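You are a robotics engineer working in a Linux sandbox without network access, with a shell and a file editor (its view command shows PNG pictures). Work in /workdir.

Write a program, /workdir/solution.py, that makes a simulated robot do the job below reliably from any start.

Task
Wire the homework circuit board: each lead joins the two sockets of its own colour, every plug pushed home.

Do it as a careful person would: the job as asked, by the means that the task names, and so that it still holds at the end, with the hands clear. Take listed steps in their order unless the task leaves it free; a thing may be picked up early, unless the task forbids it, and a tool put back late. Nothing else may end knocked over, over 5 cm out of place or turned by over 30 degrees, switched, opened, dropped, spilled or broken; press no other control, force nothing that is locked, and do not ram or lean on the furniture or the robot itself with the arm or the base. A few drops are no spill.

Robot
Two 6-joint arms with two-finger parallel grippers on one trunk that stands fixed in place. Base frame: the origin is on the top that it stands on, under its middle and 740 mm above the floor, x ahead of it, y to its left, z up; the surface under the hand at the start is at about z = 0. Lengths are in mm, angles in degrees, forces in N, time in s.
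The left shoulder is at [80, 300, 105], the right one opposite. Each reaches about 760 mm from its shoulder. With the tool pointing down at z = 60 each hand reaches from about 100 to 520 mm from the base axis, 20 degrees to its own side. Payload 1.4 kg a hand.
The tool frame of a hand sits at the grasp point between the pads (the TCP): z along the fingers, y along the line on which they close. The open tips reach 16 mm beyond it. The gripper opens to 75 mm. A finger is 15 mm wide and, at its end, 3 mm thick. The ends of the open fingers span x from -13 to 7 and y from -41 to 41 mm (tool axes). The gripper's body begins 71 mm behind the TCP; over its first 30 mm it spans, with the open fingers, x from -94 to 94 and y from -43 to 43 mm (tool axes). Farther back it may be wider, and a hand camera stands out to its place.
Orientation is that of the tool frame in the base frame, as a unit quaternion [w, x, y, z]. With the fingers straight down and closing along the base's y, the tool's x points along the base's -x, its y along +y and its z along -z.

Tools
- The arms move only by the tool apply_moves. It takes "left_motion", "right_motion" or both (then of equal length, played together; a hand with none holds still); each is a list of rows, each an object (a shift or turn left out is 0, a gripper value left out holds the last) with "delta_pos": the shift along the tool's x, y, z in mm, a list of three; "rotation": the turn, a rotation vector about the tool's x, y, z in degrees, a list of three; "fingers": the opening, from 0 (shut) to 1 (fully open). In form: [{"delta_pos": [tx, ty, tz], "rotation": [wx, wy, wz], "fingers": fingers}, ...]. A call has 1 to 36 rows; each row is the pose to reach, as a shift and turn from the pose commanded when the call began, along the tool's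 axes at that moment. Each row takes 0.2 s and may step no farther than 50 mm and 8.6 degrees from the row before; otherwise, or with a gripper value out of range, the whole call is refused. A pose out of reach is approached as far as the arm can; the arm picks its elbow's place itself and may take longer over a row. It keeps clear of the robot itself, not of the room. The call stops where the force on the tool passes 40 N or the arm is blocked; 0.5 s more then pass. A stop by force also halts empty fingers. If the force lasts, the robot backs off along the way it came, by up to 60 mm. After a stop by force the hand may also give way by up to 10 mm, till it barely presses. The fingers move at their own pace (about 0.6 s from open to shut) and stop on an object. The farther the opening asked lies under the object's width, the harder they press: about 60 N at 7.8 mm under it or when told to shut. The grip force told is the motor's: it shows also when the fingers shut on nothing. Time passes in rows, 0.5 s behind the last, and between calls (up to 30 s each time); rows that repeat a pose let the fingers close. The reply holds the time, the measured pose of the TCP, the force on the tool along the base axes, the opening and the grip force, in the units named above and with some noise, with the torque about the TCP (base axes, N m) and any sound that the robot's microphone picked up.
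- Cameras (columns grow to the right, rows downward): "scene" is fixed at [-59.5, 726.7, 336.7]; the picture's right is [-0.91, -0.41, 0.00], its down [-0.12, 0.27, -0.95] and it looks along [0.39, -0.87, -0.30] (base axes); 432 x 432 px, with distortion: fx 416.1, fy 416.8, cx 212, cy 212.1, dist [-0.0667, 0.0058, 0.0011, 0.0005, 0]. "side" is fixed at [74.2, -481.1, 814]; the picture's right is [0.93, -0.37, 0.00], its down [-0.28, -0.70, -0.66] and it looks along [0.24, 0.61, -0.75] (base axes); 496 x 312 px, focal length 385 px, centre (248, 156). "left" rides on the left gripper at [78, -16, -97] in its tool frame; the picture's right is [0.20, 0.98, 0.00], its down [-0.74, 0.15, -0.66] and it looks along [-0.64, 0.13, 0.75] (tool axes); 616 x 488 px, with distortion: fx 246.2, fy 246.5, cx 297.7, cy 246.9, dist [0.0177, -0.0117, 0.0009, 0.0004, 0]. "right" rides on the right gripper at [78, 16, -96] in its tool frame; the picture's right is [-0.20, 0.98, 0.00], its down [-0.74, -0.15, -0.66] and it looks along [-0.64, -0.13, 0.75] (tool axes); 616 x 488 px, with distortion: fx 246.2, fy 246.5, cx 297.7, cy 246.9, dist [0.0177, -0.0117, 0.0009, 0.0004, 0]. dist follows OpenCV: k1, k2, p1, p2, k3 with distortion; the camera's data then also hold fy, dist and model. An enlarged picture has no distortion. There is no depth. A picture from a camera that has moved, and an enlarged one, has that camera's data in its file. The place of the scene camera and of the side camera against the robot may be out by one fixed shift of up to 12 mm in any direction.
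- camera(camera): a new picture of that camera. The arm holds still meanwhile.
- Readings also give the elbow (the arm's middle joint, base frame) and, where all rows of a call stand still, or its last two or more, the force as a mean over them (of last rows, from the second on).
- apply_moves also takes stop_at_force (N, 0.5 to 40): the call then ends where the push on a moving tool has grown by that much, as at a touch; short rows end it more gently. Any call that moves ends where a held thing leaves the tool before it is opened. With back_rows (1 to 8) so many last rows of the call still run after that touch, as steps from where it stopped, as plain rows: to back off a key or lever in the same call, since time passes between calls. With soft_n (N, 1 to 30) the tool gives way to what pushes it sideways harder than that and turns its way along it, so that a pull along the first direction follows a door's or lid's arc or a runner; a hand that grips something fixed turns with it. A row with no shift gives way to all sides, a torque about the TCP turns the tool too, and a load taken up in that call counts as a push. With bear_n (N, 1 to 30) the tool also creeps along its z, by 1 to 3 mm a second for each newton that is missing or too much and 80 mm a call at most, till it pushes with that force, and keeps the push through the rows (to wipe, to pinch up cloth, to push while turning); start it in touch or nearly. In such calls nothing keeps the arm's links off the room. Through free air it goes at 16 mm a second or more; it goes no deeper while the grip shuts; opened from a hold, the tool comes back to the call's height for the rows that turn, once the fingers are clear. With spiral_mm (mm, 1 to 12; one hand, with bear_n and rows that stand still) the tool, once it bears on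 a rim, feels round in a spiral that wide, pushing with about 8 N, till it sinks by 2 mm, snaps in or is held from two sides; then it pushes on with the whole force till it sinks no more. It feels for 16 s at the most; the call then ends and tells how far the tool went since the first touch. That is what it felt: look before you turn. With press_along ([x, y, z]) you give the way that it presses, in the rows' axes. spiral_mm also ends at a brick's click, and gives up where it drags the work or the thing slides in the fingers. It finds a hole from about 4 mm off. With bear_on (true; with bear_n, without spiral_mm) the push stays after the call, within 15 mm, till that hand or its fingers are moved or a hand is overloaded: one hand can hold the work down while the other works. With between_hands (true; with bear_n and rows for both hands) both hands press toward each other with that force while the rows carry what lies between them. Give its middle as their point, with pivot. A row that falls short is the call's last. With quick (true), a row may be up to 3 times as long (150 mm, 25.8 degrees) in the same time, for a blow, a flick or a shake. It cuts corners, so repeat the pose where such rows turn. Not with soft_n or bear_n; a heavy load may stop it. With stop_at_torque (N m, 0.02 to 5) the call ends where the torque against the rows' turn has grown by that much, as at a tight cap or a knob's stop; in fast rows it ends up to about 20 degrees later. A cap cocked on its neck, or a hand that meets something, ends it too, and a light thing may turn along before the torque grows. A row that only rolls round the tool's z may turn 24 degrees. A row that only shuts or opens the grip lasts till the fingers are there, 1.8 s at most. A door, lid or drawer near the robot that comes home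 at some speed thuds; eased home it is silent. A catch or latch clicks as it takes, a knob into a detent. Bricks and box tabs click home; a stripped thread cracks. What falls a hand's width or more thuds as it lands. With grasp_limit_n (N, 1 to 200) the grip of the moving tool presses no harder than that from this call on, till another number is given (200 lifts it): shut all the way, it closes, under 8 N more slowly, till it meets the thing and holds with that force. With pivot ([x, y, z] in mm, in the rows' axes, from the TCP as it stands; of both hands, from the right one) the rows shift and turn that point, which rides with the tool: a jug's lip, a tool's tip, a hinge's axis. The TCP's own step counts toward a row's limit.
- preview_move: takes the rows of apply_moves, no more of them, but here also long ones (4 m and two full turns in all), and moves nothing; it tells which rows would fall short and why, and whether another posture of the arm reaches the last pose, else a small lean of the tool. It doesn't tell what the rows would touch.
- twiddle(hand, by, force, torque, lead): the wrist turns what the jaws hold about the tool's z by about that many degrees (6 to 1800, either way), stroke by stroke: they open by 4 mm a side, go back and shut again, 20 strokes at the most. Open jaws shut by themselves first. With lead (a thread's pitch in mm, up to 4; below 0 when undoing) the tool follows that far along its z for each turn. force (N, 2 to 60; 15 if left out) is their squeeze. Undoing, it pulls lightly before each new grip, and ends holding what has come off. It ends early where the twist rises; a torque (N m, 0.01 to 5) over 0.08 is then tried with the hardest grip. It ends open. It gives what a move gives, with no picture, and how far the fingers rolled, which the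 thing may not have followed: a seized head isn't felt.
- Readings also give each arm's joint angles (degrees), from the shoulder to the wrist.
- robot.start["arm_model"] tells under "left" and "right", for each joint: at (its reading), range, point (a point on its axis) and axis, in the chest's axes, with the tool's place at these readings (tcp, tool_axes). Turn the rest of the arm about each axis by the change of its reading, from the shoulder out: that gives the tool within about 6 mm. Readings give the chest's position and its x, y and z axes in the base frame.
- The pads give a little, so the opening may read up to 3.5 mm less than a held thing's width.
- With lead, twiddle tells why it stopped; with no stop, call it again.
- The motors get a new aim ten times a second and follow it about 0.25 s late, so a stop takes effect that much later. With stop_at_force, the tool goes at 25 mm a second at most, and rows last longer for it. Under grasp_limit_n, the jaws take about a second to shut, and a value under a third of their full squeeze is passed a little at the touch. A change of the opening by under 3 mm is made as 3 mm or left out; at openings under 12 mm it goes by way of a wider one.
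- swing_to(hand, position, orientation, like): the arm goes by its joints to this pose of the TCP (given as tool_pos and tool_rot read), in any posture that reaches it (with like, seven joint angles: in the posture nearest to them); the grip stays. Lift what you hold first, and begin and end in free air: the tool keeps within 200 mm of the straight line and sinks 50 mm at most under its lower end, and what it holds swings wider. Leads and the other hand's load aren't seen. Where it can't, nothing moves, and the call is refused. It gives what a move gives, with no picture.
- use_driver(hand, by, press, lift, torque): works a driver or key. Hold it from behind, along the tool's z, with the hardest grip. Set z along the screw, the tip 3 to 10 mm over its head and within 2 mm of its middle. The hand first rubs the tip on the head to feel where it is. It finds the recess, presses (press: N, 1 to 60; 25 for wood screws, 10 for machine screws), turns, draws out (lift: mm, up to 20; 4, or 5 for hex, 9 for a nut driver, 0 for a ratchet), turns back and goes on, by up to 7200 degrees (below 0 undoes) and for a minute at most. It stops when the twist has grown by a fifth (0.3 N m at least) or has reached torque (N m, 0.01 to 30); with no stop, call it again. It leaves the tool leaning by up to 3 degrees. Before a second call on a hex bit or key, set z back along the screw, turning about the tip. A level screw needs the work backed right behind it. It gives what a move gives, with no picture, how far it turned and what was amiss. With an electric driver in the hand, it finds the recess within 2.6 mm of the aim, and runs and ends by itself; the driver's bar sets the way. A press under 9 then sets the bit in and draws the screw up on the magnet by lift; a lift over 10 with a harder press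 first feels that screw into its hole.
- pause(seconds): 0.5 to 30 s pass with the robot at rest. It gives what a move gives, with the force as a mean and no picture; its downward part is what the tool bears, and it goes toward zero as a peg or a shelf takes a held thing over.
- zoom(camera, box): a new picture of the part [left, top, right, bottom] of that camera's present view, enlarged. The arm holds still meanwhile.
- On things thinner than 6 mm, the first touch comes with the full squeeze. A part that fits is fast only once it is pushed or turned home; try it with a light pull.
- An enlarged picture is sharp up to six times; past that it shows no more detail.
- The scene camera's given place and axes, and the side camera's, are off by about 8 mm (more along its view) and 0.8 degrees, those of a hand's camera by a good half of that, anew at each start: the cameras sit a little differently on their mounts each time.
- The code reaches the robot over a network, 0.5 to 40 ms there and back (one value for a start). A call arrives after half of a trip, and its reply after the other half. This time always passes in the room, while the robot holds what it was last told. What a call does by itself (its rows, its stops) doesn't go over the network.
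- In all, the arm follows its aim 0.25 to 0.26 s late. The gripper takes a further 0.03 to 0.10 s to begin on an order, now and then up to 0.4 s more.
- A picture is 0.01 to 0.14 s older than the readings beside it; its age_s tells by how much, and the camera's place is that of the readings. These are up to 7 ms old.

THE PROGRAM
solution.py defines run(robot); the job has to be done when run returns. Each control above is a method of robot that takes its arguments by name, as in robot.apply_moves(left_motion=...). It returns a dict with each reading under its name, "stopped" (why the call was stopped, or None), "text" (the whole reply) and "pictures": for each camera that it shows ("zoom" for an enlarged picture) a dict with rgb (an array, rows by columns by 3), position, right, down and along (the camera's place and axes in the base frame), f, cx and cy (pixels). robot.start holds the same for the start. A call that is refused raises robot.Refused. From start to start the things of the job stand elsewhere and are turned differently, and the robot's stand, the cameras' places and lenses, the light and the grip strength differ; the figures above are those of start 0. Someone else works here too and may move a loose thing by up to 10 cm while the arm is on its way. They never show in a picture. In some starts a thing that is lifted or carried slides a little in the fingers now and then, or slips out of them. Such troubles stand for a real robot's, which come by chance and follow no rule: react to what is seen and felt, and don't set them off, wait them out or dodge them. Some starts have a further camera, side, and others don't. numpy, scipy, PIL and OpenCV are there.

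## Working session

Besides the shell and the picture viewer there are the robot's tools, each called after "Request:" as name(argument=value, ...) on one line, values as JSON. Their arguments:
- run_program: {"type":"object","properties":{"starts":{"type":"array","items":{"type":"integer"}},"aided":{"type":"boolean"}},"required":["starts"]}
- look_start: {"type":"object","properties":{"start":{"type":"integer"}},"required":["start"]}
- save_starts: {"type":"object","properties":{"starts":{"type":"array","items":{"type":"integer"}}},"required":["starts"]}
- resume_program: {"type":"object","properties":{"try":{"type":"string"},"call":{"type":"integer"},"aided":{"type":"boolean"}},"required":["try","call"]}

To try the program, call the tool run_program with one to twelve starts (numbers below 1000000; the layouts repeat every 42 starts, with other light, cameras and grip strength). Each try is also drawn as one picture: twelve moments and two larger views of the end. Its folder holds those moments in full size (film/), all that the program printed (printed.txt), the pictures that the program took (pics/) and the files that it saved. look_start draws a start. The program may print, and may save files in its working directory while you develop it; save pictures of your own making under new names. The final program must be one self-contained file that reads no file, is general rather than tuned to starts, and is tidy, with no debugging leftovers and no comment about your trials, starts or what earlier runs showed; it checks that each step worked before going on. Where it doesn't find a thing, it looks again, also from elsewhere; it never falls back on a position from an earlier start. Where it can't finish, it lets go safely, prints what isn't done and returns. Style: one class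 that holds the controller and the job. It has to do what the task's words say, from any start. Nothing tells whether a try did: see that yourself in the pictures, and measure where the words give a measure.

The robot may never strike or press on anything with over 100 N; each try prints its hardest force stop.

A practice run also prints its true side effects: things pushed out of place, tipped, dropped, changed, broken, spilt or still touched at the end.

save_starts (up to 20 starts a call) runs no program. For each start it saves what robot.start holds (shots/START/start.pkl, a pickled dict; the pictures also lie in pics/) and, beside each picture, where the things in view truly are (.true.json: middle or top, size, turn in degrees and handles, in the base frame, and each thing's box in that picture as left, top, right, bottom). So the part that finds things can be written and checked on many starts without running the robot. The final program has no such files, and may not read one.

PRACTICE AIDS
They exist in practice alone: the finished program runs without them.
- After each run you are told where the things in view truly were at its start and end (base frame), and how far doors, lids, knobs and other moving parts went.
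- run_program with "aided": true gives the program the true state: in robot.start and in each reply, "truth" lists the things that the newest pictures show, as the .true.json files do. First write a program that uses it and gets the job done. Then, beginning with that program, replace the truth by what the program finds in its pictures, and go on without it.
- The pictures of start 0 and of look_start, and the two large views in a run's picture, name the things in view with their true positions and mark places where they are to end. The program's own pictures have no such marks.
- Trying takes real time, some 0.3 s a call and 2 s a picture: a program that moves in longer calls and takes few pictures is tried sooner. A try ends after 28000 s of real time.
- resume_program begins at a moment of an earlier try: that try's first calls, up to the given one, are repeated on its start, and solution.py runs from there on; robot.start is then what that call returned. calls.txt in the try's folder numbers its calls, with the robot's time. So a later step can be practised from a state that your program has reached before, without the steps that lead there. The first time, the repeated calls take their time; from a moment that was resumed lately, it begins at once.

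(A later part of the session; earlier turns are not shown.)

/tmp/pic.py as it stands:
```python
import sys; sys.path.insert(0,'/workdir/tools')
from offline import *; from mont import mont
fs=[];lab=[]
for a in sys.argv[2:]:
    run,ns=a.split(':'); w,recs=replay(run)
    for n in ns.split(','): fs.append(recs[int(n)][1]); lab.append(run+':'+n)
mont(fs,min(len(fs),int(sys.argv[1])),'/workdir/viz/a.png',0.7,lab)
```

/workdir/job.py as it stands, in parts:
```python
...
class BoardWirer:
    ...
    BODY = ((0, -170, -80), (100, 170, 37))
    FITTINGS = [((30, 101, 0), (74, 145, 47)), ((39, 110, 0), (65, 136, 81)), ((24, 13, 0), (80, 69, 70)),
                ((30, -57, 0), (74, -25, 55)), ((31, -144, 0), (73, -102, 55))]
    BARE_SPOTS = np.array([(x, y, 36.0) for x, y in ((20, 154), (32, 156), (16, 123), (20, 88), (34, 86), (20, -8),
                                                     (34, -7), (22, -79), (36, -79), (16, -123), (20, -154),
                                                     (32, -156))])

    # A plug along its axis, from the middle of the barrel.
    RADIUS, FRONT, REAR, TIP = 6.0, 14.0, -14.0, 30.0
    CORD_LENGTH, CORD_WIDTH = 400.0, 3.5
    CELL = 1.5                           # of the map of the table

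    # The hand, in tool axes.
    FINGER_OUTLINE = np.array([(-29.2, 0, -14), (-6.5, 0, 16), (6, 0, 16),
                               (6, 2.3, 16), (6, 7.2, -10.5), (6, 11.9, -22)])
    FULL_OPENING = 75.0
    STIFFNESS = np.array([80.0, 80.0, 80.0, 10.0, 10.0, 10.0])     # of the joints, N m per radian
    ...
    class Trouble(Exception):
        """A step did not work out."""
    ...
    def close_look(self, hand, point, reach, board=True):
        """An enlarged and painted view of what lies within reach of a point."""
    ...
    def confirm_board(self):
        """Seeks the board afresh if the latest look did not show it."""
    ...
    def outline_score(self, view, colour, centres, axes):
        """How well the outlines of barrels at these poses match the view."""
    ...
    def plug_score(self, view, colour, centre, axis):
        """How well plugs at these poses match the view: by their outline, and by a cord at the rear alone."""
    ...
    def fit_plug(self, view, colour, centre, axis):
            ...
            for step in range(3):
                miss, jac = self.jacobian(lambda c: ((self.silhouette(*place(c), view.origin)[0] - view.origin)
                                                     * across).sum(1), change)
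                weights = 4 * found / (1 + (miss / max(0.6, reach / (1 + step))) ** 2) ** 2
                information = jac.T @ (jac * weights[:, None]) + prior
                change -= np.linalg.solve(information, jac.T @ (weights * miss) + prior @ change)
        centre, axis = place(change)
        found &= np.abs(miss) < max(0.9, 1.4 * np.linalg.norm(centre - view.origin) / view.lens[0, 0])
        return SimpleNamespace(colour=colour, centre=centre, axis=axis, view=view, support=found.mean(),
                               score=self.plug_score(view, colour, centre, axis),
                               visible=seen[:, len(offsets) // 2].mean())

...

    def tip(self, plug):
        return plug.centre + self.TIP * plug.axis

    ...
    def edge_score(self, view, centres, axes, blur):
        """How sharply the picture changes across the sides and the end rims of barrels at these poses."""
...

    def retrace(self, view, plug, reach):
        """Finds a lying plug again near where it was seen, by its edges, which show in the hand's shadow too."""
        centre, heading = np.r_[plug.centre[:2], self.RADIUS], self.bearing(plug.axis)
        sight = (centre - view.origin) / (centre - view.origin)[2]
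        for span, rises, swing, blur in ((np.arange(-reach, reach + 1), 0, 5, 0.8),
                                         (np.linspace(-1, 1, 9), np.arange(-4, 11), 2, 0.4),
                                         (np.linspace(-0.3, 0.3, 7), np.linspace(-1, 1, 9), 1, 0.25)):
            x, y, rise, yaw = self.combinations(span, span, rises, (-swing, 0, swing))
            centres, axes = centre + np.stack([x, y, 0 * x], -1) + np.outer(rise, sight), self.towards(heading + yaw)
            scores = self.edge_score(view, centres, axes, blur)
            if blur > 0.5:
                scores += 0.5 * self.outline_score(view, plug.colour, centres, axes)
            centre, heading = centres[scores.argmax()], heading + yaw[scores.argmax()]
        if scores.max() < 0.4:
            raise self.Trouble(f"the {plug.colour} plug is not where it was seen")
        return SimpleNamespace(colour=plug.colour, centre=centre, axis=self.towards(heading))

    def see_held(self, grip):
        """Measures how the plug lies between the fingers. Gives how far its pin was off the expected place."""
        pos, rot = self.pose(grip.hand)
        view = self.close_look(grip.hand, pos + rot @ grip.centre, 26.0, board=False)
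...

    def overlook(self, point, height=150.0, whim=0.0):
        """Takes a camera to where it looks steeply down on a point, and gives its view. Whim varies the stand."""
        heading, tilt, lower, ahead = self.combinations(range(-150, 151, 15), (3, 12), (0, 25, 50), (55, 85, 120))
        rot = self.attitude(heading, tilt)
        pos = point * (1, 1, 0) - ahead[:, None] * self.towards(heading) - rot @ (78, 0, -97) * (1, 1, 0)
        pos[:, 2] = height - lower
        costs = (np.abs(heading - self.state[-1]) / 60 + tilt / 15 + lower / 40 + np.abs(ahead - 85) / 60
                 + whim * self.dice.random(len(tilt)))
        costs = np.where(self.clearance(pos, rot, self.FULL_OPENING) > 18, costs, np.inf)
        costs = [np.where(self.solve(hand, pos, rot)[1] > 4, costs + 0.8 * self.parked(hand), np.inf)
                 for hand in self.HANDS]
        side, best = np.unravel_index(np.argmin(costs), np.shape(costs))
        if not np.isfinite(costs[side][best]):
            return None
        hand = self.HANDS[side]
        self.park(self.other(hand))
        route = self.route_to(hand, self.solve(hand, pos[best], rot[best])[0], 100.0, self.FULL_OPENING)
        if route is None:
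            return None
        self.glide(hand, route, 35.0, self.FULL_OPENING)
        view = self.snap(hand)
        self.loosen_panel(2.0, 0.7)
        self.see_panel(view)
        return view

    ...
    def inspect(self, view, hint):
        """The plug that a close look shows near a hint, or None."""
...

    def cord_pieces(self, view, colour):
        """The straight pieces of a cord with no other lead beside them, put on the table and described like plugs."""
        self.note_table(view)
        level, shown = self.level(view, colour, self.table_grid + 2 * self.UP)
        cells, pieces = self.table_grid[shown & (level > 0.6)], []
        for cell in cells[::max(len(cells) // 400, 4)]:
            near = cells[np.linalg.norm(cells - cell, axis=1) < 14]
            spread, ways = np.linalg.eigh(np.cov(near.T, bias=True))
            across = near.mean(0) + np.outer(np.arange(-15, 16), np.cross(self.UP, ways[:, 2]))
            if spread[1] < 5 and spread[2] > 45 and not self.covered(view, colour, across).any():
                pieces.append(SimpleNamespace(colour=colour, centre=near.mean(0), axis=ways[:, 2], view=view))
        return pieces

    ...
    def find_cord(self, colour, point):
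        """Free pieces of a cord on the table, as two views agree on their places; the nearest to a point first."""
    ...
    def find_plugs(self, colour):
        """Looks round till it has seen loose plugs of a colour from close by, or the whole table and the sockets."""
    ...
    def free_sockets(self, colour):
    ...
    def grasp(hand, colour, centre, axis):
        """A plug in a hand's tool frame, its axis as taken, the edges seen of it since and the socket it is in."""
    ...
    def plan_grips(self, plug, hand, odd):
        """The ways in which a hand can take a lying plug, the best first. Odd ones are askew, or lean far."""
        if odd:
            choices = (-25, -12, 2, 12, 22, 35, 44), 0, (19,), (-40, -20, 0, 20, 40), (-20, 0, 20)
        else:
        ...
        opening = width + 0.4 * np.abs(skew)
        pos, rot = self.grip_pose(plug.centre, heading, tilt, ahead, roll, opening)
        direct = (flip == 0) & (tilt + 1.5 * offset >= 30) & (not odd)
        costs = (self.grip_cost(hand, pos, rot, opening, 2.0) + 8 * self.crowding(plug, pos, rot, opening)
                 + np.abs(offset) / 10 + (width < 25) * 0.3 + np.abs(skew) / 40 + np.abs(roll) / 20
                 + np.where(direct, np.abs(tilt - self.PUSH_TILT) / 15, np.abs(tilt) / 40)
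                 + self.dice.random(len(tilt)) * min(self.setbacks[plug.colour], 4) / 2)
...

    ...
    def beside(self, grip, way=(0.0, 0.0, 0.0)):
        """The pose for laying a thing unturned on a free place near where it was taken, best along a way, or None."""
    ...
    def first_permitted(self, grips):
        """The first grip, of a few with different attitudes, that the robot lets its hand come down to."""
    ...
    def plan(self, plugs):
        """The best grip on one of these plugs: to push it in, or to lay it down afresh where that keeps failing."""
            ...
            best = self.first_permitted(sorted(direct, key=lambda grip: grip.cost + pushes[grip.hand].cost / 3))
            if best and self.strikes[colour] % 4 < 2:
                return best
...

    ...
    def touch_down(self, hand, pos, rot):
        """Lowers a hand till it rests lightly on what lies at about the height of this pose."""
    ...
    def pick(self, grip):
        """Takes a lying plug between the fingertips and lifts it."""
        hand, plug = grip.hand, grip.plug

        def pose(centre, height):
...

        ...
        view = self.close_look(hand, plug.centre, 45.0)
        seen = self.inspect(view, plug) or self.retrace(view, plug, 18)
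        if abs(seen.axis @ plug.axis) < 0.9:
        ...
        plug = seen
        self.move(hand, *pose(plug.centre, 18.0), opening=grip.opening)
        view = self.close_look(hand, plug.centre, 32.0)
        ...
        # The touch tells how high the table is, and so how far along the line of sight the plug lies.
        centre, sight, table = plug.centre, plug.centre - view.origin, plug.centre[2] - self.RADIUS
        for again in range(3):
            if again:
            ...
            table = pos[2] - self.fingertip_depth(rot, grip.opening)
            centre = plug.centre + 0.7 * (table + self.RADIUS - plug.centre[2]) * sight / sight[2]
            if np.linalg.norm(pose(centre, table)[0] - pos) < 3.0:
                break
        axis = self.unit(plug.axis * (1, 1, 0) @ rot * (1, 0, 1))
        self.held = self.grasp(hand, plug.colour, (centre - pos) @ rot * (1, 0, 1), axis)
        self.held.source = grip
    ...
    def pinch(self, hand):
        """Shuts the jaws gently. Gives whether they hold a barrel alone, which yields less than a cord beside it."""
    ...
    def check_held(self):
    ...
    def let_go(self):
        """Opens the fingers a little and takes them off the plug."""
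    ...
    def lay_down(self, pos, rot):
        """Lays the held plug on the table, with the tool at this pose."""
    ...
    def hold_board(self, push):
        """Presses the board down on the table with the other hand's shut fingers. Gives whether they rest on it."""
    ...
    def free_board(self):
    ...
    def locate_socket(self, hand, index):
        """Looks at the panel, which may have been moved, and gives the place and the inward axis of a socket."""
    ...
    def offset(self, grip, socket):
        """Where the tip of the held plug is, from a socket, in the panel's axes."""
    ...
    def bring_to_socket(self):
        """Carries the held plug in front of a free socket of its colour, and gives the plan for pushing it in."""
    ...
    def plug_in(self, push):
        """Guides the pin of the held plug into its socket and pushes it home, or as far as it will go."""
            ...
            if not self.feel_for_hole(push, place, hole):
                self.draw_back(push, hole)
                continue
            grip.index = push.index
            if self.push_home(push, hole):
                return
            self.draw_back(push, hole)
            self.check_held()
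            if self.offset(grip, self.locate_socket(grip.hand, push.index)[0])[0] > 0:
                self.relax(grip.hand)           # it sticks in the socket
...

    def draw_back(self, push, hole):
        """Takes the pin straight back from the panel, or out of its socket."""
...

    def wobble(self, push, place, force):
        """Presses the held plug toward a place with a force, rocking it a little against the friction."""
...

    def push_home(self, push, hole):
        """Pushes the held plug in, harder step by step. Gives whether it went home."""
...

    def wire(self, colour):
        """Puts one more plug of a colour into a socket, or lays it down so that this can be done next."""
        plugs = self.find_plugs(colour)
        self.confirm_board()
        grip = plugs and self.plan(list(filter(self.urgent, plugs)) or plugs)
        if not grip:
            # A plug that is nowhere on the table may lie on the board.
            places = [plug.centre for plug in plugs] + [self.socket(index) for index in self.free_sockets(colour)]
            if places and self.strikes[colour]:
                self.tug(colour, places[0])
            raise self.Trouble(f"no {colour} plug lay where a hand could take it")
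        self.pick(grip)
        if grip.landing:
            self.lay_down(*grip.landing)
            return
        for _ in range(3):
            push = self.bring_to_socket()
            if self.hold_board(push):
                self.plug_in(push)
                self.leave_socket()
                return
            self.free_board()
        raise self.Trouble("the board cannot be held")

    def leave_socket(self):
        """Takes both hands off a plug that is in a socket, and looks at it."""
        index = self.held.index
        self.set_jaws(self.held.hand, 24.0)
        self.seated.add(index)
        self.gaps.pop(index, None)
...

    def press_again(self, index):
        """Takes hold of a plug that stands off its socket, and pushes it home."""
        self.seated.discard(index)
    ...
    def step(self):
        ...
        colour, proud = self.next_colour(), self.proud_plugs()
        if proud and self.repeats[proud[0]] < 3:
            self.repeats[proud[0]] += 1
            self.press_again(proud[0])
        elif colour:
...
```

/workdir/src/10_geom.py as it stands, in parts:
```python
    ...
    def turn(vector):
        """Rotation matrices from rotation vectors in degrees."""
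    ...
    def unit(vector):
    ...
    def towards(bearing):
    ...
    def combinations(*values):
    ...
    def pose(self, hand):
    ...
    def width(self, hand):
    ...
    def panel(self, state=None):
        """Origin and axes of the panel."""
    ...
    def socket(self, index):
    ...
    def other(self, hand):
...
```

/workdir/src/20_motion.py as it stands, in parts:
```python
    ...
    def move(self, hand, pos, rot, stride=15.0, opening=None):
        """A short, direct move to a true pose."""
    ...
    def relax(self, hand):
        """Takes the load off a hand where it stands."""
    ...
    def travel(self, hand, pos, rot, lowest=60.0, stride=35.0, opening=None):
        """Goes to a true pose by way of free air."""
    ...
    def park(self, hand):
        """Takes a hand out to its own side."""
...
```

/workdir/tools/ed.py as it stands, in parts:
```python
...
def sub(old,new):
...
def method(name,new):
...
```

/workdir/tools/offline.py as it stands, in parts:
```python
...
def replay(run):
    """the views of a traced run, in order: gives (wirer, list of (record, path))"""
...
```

```bash
cd /workdir && cat tools/offline.py tools/dev.py; cat src/30_camera.py; df -h /workdir | tail -1; nproc
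```

```text
"""replay saved pictures as views"""
import sys,glob,json,pickle,cv2,numpy as np
sys.path.insert(0,'/workdir'); sys.path.insert(0,'/workdir/tools')
from types import SimpleNamespace
from job import BoardWirer
np.set_printoptions(precision=1,suppress=True,linewidth=170)
def wirer(start=0,cls=BoardWirer):
    st=pickle.load(open(f'/workdir/shots/{start}/start.pkl','rb'))
    return cls(SimpleNamespace(start=st))
def loadview(w,path,hand=None,opening=75.):
    d=json.load(open(path[:-4]+'.json')); hand=hand or ('left' if 'left' in path else 'right')
    place,axes=w.told_pose(d); rot=axes@w.mounts[hand][1].T; pos=place-rot@w.mounts[hand][0]
    v=SimpleNamespace(hand=hand,rgb=cv2.imread(path)[...,::-1].copy(),opening=opening,joints=w.inverse(hand,pos,rot)[0],
        lens=np.array([[d['f'],0,d['cx']],[0,d.get('fy',d['f']),d['cy']],[0,0,1.]]),dist=np.array(d.get('dist',np.zeros(5)),float),path=path)
    v.log=np.log(v.rgb.astype(np.float32)+8)
    return w.place_view(v)

def replay(run):
    """the views of a traced run, in order: gives (wirer, list of (record, path))"""
    start=int(run.split('start')[-1]); w=wirer(0)
    try: w=BoardWirer(SimpleNamespace(start=pickle.load(open(f'/workdir/runs/{run}/points.pkl','rb'))[0]['start']))
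    except Exception: w=wirer(start)
    recs=pickle.load(open(f'/workdir/runs/{run}/views.pkl','rb'))
    files=sorted((f for f in glob.glob(f'/workdir/runs/{run}/pics/*.png') if not f.split('/')[-1].startswith('000_')),key=lambda f:int(f.split('/')[-1].split('_')[0]))
    if int(run[:3])<22:
        for r in recs: r['state']=convert(w,r['state'])
    return w,{r['n']:(r,f) for r,f in zip(recs,files)}
def restore(w,rec,path):
    w.state=rec['state'].copy(); w.seated=set(rec['seated']); w.board_known=True
    v=loadview(w,path,rec['hand'],rec['opening']); v.joints=rec['joints']; w.place_view(v)
    w.joints=lambda h,rec=rec: rec['joints'] if h==rec['hand'] else rec['other']
    return v
def draw(w,v,im,c,a,col):
    P,_=w.silhouette(c,a,v.origin)
    for u in w.project(v,P): cv2.circle(im,(int(round(u[0])),int(round(u[1]))),2,col,-1)
    u=w.project(v,c+30*a); cv2.drawMarker(im,(int(u[0]),int(u[1])),col,cv2.MARKER_CROSS,12,1)

def convert(w,st):
    st=st.copy()
    for i,h in enumerate(w.HANDS): st[i*18+15:i*18+18]+=np.radians(st[i*18:i*18+6])@w.chains[h].levers
    return st
"""dev helpers (not part of the final program)"""
import sys, time, pickle, traceback
import numpy as np
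sys.path.insert(0,'/workdir'); sys.path.insert(0,'/workdir/tools')
np.set_printoptions(precision=1,suppress=True,linewidth=170)
from job import BoardWirer
class Dev(BoardWirer):
    def __init__(s,robot):
        s.truth={}; s.views=[]; s.ncall=0
        outer=s
        class Wrap:
            start=robot.start; Refused=robot.Refused
            def __getattr__(w,name):
                f=getattr(robot,name)
                def g(**k):
                    outer.ncall+=1
                    r=f(**k); outer.note(r); return r
                return g
        s.note(robot.start)
        super().__init__(Wrap())
    def note(s,r):
        if 'truth' in r and r['truth']:
            t=r['truth']; t=t['things'] if isinstance(t,dict) else t
            s.last_truth=t
            for th in t:
                if 'circuit board' in th['name']: s.truth['board']=th
    def true_panel(s):
        b=s.truth.get('board')
        if b is None: return None
        yaw=b['yaw']+90; return np.r_[b['centre'][:2],44.]+s.turn([0,0,yaw])@[-50,0,0],yaw
    def true_plugs(s):
        out=[]
        for th in getattr(s,'last_truth',[]):
            if 'banana' in th['name']:
                d=s.towards(np.array(th['yaw']+90.)); out.append((th['name'].split()[0],np.array(th['centre'])-4*d,d,th['tilt']))
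        return out
    def report(s,tag=''):
        tp=s.true_panel(); sd=np.sqrt(np.diag(s.cov))
        print(f'[{s.ncall}] {tag} panel',s.state[-4:],'sd',sd[-4:],'true',tp)
        for i,h in enumerate(s.HANDS):
            b=s.state[i*18:i*18+18]; print('   ',h,'off',b[:6],'cam',b[6:9],b[9:12],'sag',b[12:15],'base',b[15:18],'| sd',sd[i*18:i*18+12])
    # ------------------------------------------------------------------ cameras

    @staticmethod
    def told_pose(picture):
        axes = np.array([picture["right"], picture["down"], picture["along"]]).T
        return np.array(picture["position"]), Rotation.from_matrix(axes).as_matrix()

    def read_mount(self, hand):
        """The place and axes of a hand's camera in its tool frame, as the robot tells them."""
        pos, rot = self.read_pose(hand)
        place, axes = self.told_pose(self.robot.start["pictures"][hand])
        return (place - pos) @ rot, rot.T @ axes

    def snap(self, hand, box=None):
        """A picture of a hand's camera, or of a part of its view, with the posture it was taken in."""
        if box is None:
            data = self.command("camera", camera=hand)["pictures"][hand]
        else:
            data = self.command("zoom", camera=hand, box=[int(round(edge)) for edge in box])["pictures"]["zoom"]
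        place, axes = self.told_pose(data)
        rot = axes @ self.mounts[hand][1].T
        pos = place - rot @ self.mounts[hand][0]
        view = self.make_view(hand, data, self.inverse(hand, pos, rot, self.joints(hand))[0])
        view.log = np.log(view.rgb.astype(np.float32) + 8)
        return view

    def make_view(self, hand, data, joints):
        lens = np.array([[data["f"], 0, data["cx"]], [0, data.get("fy", data["f"]), data["cy"]], [0, 0, 1.0]])
        dist = np.array(data.get("dist", np.zeros(5)), float)
        return self.place_view(SimpleNamespace(hand=hand, rgb=np.asarray(data["rgb"]), opening=self.width(hand),
                                               lens=lens, dist=dist, joints=joints))

    def close_look(self, hand, point, reach, board=True):
        """An enlarged and painted view of what lies within reach of a point."""
        wide = self.make_view(hand, self.robot.start["pictures"][hand], self.joints(hand))
        size, distance = np.array(wide.rgb.shape[1::-1]), np.linalg.norm(point - wide.origin)
        half = np.clip(reach * wide.lens[0, 0] / distance, 41, 200) * size / size[1]
        middle = np.clip(self.project(wide, point), half, size - half)
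        return self.paint(self.snap(hand, np.r_[middle - half, middle + half]), distance, board)

    def camera_in_tool(self, hand, state=None):
        error, (place, axes) = self.errors(hand, state), self.mounts[hand]
        return place + axes @ error.camera_shift, self.turn(error.camera_turn) @ axes

    def camera_pose(self, hand, joints, state=None):
        pos, rot = self.true_pose(hand, joints, state)
        place, axes = self.camera_in_tool(hand, state)
        return pos + rot @ place, rot @ axes

    def place_view(self, view):
        """Gives a view its true pose by the present calibration."""
        view.origin, view.axes = self.camera_pose(view.hand, view.joints)
        view.tool = self.true_pose(view.hand, view.joints)
        return view

    @staticmethod
    def pixels(view, points):
        """Pixels of points given in the camera's frame."""
        depth = np.maximum(points[..., 2], 1e-3)
        x, y = points[..., 0] / depth, points[..., 1] / depth
        k1, k2, p1, p2, k3 = view.dist
        r2 = np.minimum(x * x + y * y, 3.0)
        gain = 1 + r2 * (k1 + r2 * (k2 + r2 * k3))
        u = x * gain + 2 * p1 * x * y + p2 * (r2 + 2 * x * x)
        v = y * gain + 2 * p2 * x * y + p1 * (r2 + 2 * y * y)
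        return np.stack([view.lens[0, 0] * u + view.lens[0, 2], view.lens[1, 1] * v + view.lens[1, 2]], -1)

    def project(self, view, points):
        return self.pixels(view, (points - view.origin) @ view.axes)

    @staticmethod
    def inside(view, pixels, margin=1):
        height, width = view.rgb.shape[:2]
        return ((pixels > margin) & (pixels < (width - 1 - margin, height - 1 - margin))).all(-1)

    @staticmethod
    def sample(image, pixels):
        grid = np.clip(pixels.reshape(-1, pixels.shape[-2], 2), -9, 9000).astype(np.float32)
        values = cv2.remap(image, grid[..., 0], grid[..., 1], cv2.INTER_LINEAR, borderMode=cv2.BORDER_REPLICATE)
        return values.reshape(pixels.shape[:-1] + image.shape[2:])

    @staticmethod
    def tint(log):
        """Redness, blueness and lightness from the logarithms of the colour channels."""
        return np.stack([log[..., 0] - log[..., 1], log[..., 2] - log[..., 1], 0.7 * log.mean(-1)], -1)

    def paint_tint(self, name):
        return self.tint(np.log(np.array(self.PAINT[name], np.float32) + 8))

/dev/vda        252G  5.3G   76G   7% /
2
```

```bash
cd /workdir && grep -n -E "STEP|TROUBLE|PLAN|CHECK|pushed|  push " runs/066_start169/trace.txt | cut -c1-170 | head -60; python - <<'E'
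import sys; sys.path.insert(0,'/workdir/tools')
from offline import *
w,recs=replay('066_start169')
print([(n,r['hand'][0],'zoom' in f) for n,(r,f) in recs.items() if 355<n<415])
E
```

```text
1:[0 0s] STEP seated []
8:[40 56s] PLAN black [291. 209.] left flip 0.0 skew 0.0 roll 0.0 tilt 35.0 ahead 11.2 open 25.0 cost 0.0 land None
18:[57 80s]   push 3 roll -30.0 holder [ 36. -79.  36.] hd 0 tilt 36 force 32 cost 1.8
33:[80 122s]    pushed True snap True at 10 N grip 57.3
35:[91 138s] CHECK 3 gap -0.5 fit 218 rim 20 true gap 0.5 board [418.2 131.6] -17.0
36:[91 138s] STEP seated [3]
39:[94 140s] PLAN black [341. 194.] right flip 0.0 skew 0.0 roll 0.0 tilt 40.0 ahead 8.2 open 25.0 cost 0.8 land None
50:[119 172s] TROUBLE the right hand was stopped in row 2 (right hand): the held thing left the tool; the commanded pose is now the measured one
53:[126 182s] STEP seated [3]
58:[140 194s] PLAN black [338. 215.] right flip 0.0 skew 0.0 roll 0.0 tilt 35.0 ahead 11.2 open 25.0 cost 0.1 land None
70:[165 228s]   push 7 roll 15.0 holder [20. -8. 36.] hd -15 tilt 20 force 32 cost 2.7
87:[189 276s]    pushed True snap True at 14 N grip 53.8
89:[201 290s] CHECK 7 gap -0.8 fit 147 rim 18 true gap -0.4 board [418.2 131.6] -17.0
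90:[201 290s] STEP seated [3, 7]
95:[214 301s] PLAN blue [306. 291.] left flip 0.0 skew 0.0 roll 0.0 tilt 35.0 ahead 11.2 open 25.0 cost 0.1 land None
105:[234 328s]   push 6 roll -30.0 holder [  32. -156.   36.] hd 90 tilt 60 force 32 cost 2.2
120:[256 369s]    pushed True snap True at 10 N grip 57.0
122:[268 386s] CHECK 6 gap -0.5 fit 219 rim 19 true gap -0.5 board [418.2 131.6] -17.0
123:[268 386s] STEP seated [3, 6, 7]
127:[276 392s] PLAN blue [262. 274.] left flip 0.0 skew 0.0 roll 0.0 tilt 35.0 ahead 11.2 open 25.0 cost 0.0 land None
138:[295 415s]   push 1 roll 0.0 holder [ 36. -79.  36.] hd 0 tilt 36 force 32 cost 2.4
152:[317 452s]    pushed True snap True at 10 N grip 56.8
153:[327 467s] CHECK 1 gap -0.5 fit 197 rim 20 true gap 0.4 board [418.2 131.6] -17.0
154:[327 467s] STEP seated [1, 3, 6, 7]
160:[335 471s] PLAN yellow [210. 279.] right flip 0.0 skew 0.0 roll 0.0 tilt 35.0 ahead 11.2 open 25.0 cost 0.3 land None
172:[362 507s]   push 5 roll 15.0 holder [20. 88. 36.] hd -60 tilt 60 force 32 cost 2.9
193:[391 566s]    pushed True snap False at 21 N grip 57.3
195:[411 592s] CHECK 5 gap 2.8 fit 208 rim 14 true gap 2.9 board [426.5 127.1] -14.0
196:[414 594s] CHECK 5 gap 2.8 fit 187 rim 9 true gap 2.9 board [426.5 127.1] -14.0
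197:[417 596s] CHECK 5 gap 2.5 fit 199 rim 14 true gap 2.9 board [426.5 127.1] -14.0
198:[417 596s] STEP seated [1, 3, 5, 6, 7]
215:[447 652s]    pushed True snap True at 20 N grip 57.4
217:[459 668s] CHECK 5 gap 2.8 fit 212 rim 15 true gap 3.1 board [427.5 126.1] -14.0
219:[463 671s] CHECK 5 gap 2.8 fit 192 rim 9 true gap 3.1 board [427.5 126.1] -14.0
221:[467 674s] CHECK 5 gap 2.8 fit 203 rim 15 true gap 3.1 board [427.5 126.1] -14.0
222:[467 674s] STEP seated [1, 3, 5, 6, 7]
243:[501 734s]    pushed True snap False at 23 N grip 57.0
245:[513 752s] CHECK 5 gap 3.0 fit 209 rim 15 true gap 1.9 board [427.5 126.1] -14.0
247:[517 755s] CHECK 5 gap 2.8 fit 193 rim 10 true gap 1.9 board [427.5 126.1] -14.0
249:[521 757s] CHECK 5 gap 2.8 fit 209 rim 14 true gap 1.9 board [427.5 126.1] -14.0
250:[521 757s] STEP seated [1, 3, 5, 6, 7]
272:[555 821s]    pushed True snap False at 23 N grip 56.1
274:[567 838s] CHECK 5 gap 2.8 fit 215 rim 15 true gap 2.9 board [429.5 126.1] -14.0
276:[571 840s] CHECK 5 gap 3.0 fit 190 rim 8 true gap 2.9 board [429.5 126.1] -14.0
278:[575 843s] CHECK 5 gap 2.8 fit 198 rim 14 true gap 2.9 board [429.5 126.1] -14.0
279:[575 843s] STEP seated [1, 3, 5, 6, 7]
287:[587 849s] PLAN yellow [170. 275.] right flip 0.0 skew 0.0 roll 0.0 tilt 35.0 ahead 11.2 open 25.0 cost 5.1 land (array([314., 149.,  17.]), 6)
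297:[617 889s] STEP seated [1, 3, 5, 6, 7]
301:[632 903s] PLAN yellow [331. 153.] left flip 0.0 skew 0.0 roll 0.0 tilt 35.0 ahead 11.2 open 25.0 cost 0.0 land None
311:[651 924s]   push 0 roll 0.0 holder [ 36. -79.  36.] hd 0 tilt 36 force 32 cost 3.0
326:[674 966s]    pushed True snap True at 14 N grip 51.6
327:[684 981s] CHECK 0 gap -0.5 fit 159 rim 16 true gap -0.7 board [431.5 126.1] -14.0
328:[684 981s] STEP seated [0, 1, 3, 5, 6, 7]
336:[695 989s] PLAN red [ 223. -168.] right flip 180.0 skew 0.0 roll 0.0 tilt 2.0 ahead 3.0 open 25.0 cost 3.0 land (array([219., -98.,  16.]), 252)
345:[722 1024s] STEP seated [0, 1, 3, 5, 6, 7]
350:[727 1028s] PLAN red [ 211. -100.] left flip 0.0 skew 0.0 roll 0.0 tilt 35.0 ahead 11.2 open 25.0 cost 0.0 land None
361:[756 1065s]   push 2 roll -15.0 holder [ 36. -79.  36.] hd 0 tilt 36 force 32 cost 2.0
375:[778 1102s]    pushed True snap True at 10 N grip 57.1
376:[788 1118s] CHECK 2 gap -0.5 fit 188 rim 20 true gap -0.4 board [431.5 126.1] -14.0
377:[788 1118s] STEP seated [0, 1, 2, 3, 5, 6, 7]
[(356, 'r', True), (361, 'r', True), (362, 'r', False), (364, 'r', False), (373, 'r', True), (374, 'r', False), (376, 'r', True), (377, 'r', False), (379, 'r', False), (390, 'r', True), (391, 'r', False), (410, 'l', False), (411, 'l', True), (413, 'l', False), (414, 'l', True)]
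```

```bash
cd /workdir && python /tmp/pic.py 3 066_start169:362,373,374,376,390,391,410,411,414
```

```text
(no output)
```

View /workdir/viz/a.png

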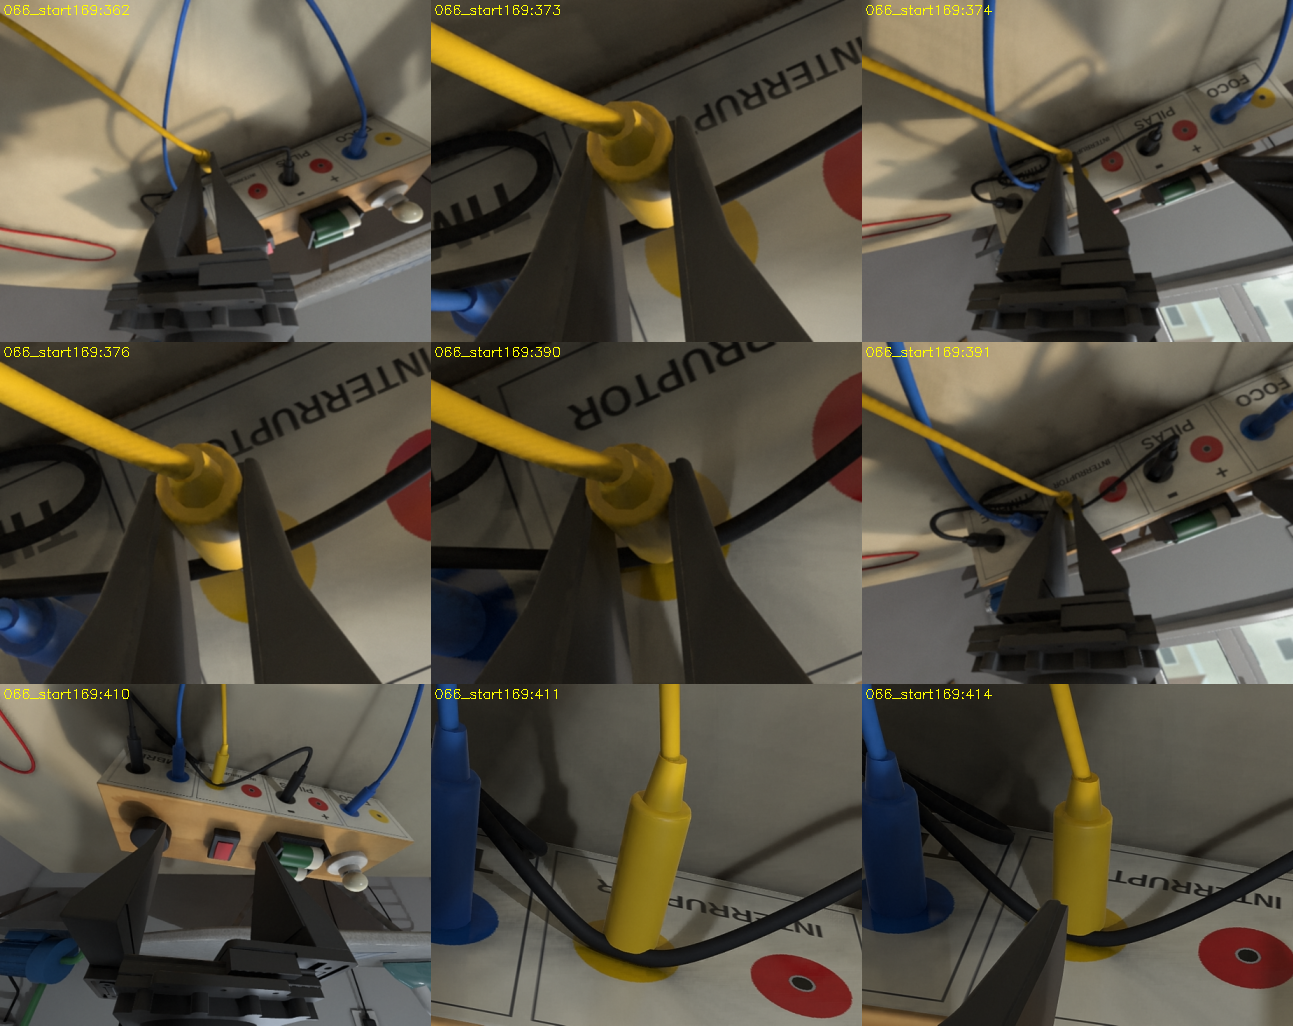

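```bash
cd /workdir && cp -r src /tmp/src_066 && cp -r src runs/src_066 && python - <<'E'
import sys; sys.path.insert(0,'tools')
from ed import *
# --- propped plugs
sub('''    def overlook(self, point, height=150.0, whim=0.0):
        """Takes a camera to where it looks steeply down on a point, and gives its view. Whim varies the stand."""''',
'''    def overlook(self, point, height=150.0, whim=0.0, way=(0.0, 0.0, 0.0)):
        """Gives a view that looks steeply down on a point, best toward a way. Whim varies the camera's stand."""''')
sub('''                 + whim * self.dice.random(len(tilt)))
''','''                 + whim * self.dice.random(len(tilt)) - ahead * (self.towards(heading) @ way) / 20)
''')
sub('''    def cord_pieces(self, view, colour):''','''    def measure_slope(self, plug):
        """Looks at a plug from its other side too, and gives it its slope if its cord holds it up on its pin."""
        side, sight = np.cross(self.UP, plug.axis), self.unit(plug.view.origin - plug.centre)
        view = self.overlook(plug.centre, way=side * np.sign(side @ sight))
        again = view and self.inspect(self.close_look(view.hand, plug.centre, 55.0), plug)
        if not again:
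            return
        axis = np.cross(*(self.unit(np.cross(seen.axis, seen.view.origin - seen.centre)) for seen in (plug, again)))
        spread, axis = np.linalg.norm(axis), self.unit(axis) * np.sign(axis @ plug.axis)
        if spread > 0.3 and axis[2] < -0.35:
            plug.axis = axis
            plug.centre = plug.centre + self.prop(plug) * sight / sight[2]

    def cord_pieces(self, view, colour):''')
sub('''    def tip(self, plug):''','''    def prop(self, plug):
        """How much higher than a flat one a sloping barrel lies."""
        return max(self.PIN_RADIUS - self.TIP * plug.axis[2] - self.RADIUS, 0.0)

    def tip(self, plug):''')
sub('RADIUS, FRONT, REAR, TIP = 6.0, 14.0, -14.0, 30.0','RADIUS, PIN_RADIUS, FRONT, REAR, TIP = 6.0, 2.0, 14.0, -14.0, 30.0')
sub('''        return SimpleNamespace(colour=colour, centre=centre, axis=axis, view=view, support=found.mean(),
                               score=self.plug_score(view, colour, centre, axis),
                               visible=seen[:, len(offsets) // 2].mean())''',
'''        return SimpleNamespace(colour=colour, centre=centre, axis=self.unit(axis * (1, 1, 0)), view=view,
                               support=found.mean(), score=self.plug_score(view, colour, centre, axis),
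                               visible=seen[:, len(offsets) // 2].mean())''')
method('retrace','''
    def retrace(self, view, plug, reach):
        """Finds a loose plug again near where it was seen, by its edges, which show in the hand's shadow too."""
        centre, axis = np.r_[plug.centre[:2], self.RADIUS + self.prop(plug)], plug.axis
        sight = (centre - view.origin) / (centre - view.origin)[2]
        for span, rises, swing, blur in ((np.arange(-reach, reach + 1), 0, 5, 0.8),
                                         (np.linspace(-1, 1, 9), np.arange(-4, 11), 2, 0.4),
                                         (np.linspace(-0.3, 0.3, 7), np.linspace(-1, 1, 9), 1, 0.25)):
            swings = (-swing, 0, swing)
            x, y, rise, yaw, dip = self.combinations(span, span, rises, swings, swings if self.prop(plug) else 0)
            centres = centre + np.stack([x, y, 0 * x], -1) + np.outer(rise, sight)
            axes = self.turn(np.outer(yaw, self.UP) + np.outer(dip, np.cross(self.UP, axis))) @ axis
            scores = self.edge_score(view, centres, axes, blur)
            if blur > 0.5:
                scores += 0.5 * self.outline_score(view, plug.colour, centres, axes)
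            centre, axis = centres[scores.argmax()], axes[scores.argmax()]
        if scores.max() < 0.4:
            raise self.Trouble(f"the {plug.colour} plug is not where it was seen")
        return SimpleNamespace(colour=plug.colour, centre=centre, axis=axis)
''')
sub('''        """Takes a lying plug between the fingertips and lifts it."""
        hand, plug = grip.hand, grip.plug
''','''        """Takes a loose plug between the fingertips and lifts it."""
        hand, plug, prop = grip.hand, grip.plug, self.prop(grip.plug)
''')
sub('seen = self.inspect(view, plug) or self.retrace(view, plug, 18)','seen = not prop and self.inspect(view, plug) or self.retrace(view, plug, 18)')
sub('self.move(hand, *pose(plug.centre, 18.0), opening=grip.opening)','self.move(hand, *pose(plug.centre, 18.0 + prop), opening=grip.opening)')
sub('plug.centre - view.origin, plug.centre[2] - self.RADIUS\n','plug.centre - view.origin, plug.centre[2] - self.RADIUS - prop\n')
sub('(table + self.RADIUS - plug.centre[2])','(table + self.RADIUS + prop - plug.centre[2])')
sub('''        axis = self.unit(plug.axis * (1, 1, 0) @ rot * (1, 0, 1))
        self.held = self.grasp(hand, plug.colour, (centre - pos) @ rot * (1, 0, 1), axis)''',
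'''        if prop:
            self.move(hand, *pose(centre, table + prop), stride=8.0)
            pos, rot = self.pose(hand)
        axis = self.unit(plug.axis @ rot * (1, 0, 1))
        self.held = self.grasp(hand, plug.colour, (centre - pos) @ rot * (1, 0, 1), axis)''')
sub('''        direct = (flip == 0) & (tilt + 1.5 * offset >= 30) & (not odd)''',
'''        lean = tilt - np.degrees(np.arcsin(plug.axis[2]))
        direct = (flip == 0) & (lean + 1.5 * offset >= 30) & (lean < 46) & (not odd)''')
sub('np.where(direct, np.abs(tilt - self.PUSH_TILT) / 15','np.where(direct, np.abs(lean - self.PUSH_TILT) / 15')
sub('The ways in which a hand can take a lying plug','The ways in which a hand can take a loose plug')

# --- tug by the cord right behind the plug
method('tug','''
    def tug(self, pieces, point):
        """Draws a lead away from a point by one of these pieces of its cord. Gives whether a hand can reach one."""
        grips = [grip for piece in pieces for hand in self.HANDS
                 for grip in self.plan_grips(piece, hand, False) if grip.tilt < 25]
        grips.sort(key=lambda grip: grip.cost + np.linalg.norm(grip.plug.centre - point) / 25)
        grip = self.first_permitted(grips)
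        landing = grip and self.beside(grip, self.unit((grip.plug.centre - point) * (1, 1, 0)))
        if not landing:
            return False
        hand, piece, (pos, rot) = grip.hand, grip.plug, grip.pose
        self.park(self.other(hand))
        self.travel(hand, pos + 30 * self.UP, rot, lowest=90.0, opening=grip.opening)
        self.touch_down(hand, pos, rot)
        self.held = self.grasp(hand, piece.colour, (piece.centre - pos) @ rot, piece.axis @ rot)
        self.held.source = grip
        self.pinch(hand)
        if not self.CORD_WIDTH - 1.2 < self.width(hand) < self.CORD_WIDTH + 2.2:
            self.let_go()
            raise self.Trouble(f"the fingers did not close on the {piece.colour} cord")
        self.lay_down(*landing)
        return True

    def draw_out(self, colour, plugs):
        """Draws a plug that cannot be taken into the open by its cord. One that was not found may lie on the board."""
        tails = [SimpleNamespace(colour=colour, centre=plug.centre - 30 * plug.axis, axis=plug.axis, view=plug.view)
                 for plug in plugs[:1] if self.dice.random() < 0.7]
        point = plugs[0].centre if plugs else self.socket(self.free_sockets(colour)[0])
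        if not (self.tug(tails, point) or self.tug(self.find_cord(colour, point)[:48:4], point)):
            raise self.Trouble(f"no hand can take the {colour} cord")
''')
method('wire','''
    def wire(self, colour):
        """Puts one more plug of a colour into a socket, or lays it down so that this can be done next."""
        plugs, strikes = self.find_plugs(colour), self.strikes[colour]
        for plug in plugs if strikes else []:
            self.measure_slope(plug)
        self.confirm_board()
        grip = plugs and strikes % 5 < 4 and self.plan(list(filter(self.urgent, plugs)) or plugs)
        if not grip:
            if strikes and self.free_sockets(colour):
                self.draw_out(colour, plugs)
            raise self.Trouble(f"no {colour} plug lay where a hand could take it")
        self.pick(grip)
        if grip.landing:
            self.lay_down(*grip.landing)
        else:
            self.insert()

    def insert(self):
        """Puts the held plug into a free socket of its colour."""
        for _ in range(3):
            self.free_board()
            push = self.bring_to_socket()
            if self.hold_board(push):
                self.plug_in(push)
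                self.leave_socket()
                return
        raise self.Trouble("the board cannot be held")
''')
sub('self.strikes[colour] % 4 < 2','self.strikes[colour] % 5 < 2')

# --- pull out and put in afresh
sub('''            self.draw_back(push, hole)
            self.check_held()
            if self.offset(grip, self.locate_socket(grip.hand, push.index)[0])[0] > 0:
                self.relax(grip.hand)           # it sticks in the socket
                return
            grip.index = None
''','''            if not self.pull_out(push, hole):
                return
''')
sub('''            grip.index = push.index
            if self.push_home(push, hole):
                return
            if not self.pull_out(push, hole):
                return
''','''            grip.index = push.index
            if self.push_home(push, hole) or not self.pull_out(push, hole):
                return
''')
sub('''    def wobble(self, push, place, force):''','''    def pull_out(self, push, hole, forces=()):
        """Draws the held plug out of its socket, if need be with these forces. Gives whether it came out."""
        grip = self.held
        place = hole + self.panel()[1] @ self.offset(grip, hole)
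        for force in forces:
            if self.offset(grip, hole)[0] > 3.0:
                self.wobble(push, place, -force)
        self.draw_back(push, hole)
        self.check_held()
        self.relax(grip.hand)
        if self.offset(grip, self.locate_socket(grip.hand, push.index)[0])[0] <= 0:
            self.seated.discard(push.index)
            grip.index = None
        return grip.index is None

    def wobble(self, push, place, force):''')
sub('''    def press_again(self, index):
        """Takes hold of a plug that stands off its socket, and pushes it home."""''','''    def reseat(self, index, afresh):
        """Takes hold of a plug that stands off its socket, and pushes it home or puts it in afresh."""''')
sub('''        if self.hold_board(push):
            self.push_home(push, socket)
        self.leave_socket()''','''        if not self.hold_board(push):
            raise self.Trouble("the board cannot be held")
        if afresh and self.pull_out(push, socket, self.PUSH_FORCES[:-2]):
            self.insert()
        else:
            self.push_home(push, self.locate_socket(hand, index)[0] if afresh else socket)
            self.leave_socket()''')
sub('''        if proud and self.repeats[proud[0]] < 3:
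            self.repeats[proud[0]] += 1
            self.press_again(proud[0])''','''        if proud and self.repeats[proud[0]] < 5:
            # Where pressing does not help, a cord may be caught behind the barrel.
            self.repeats[proud[0]] += 1
            self.reseat(proud[0], afresh=self.repeats[proud[0]] % 2 == 0)''')
E
grep -n "source" src/*.py; grep -n "def turn\b\|def turn(" -A6 src/10_geom.py; grep -n "def unit" -A4 src/10_geom.py
```

```text
src/80_handle.py:54:        self.held.source = grip
src/80_handle.py:104:        close = np.linalg.norm((pos - grip.source.pose[0])[:2]) < 65
src/80_handle.py:124:        self.held.source = grip
src/90_job.py:118:            grip.landing = self.beside(held.source)
4:    def turn(vector):
5-        """Rotation matrices from rotation vectors in degrees."""
6-        return Rotation.from_rotvec(np.radians(vector)).as_matrix()
7-
8-    @staticmethod
9-    def turn_vector(matrix):
10-        return np.degrees(Rotation.from_matrix(matrix).as_rotvec())
13:    def unit(vector):
14-        return vector / (np.linalg.norm(vector, axis=-1, keepdims=True) + 1e-12)
15-
16-    @staticmethod
17-    def bearing(vector):
```

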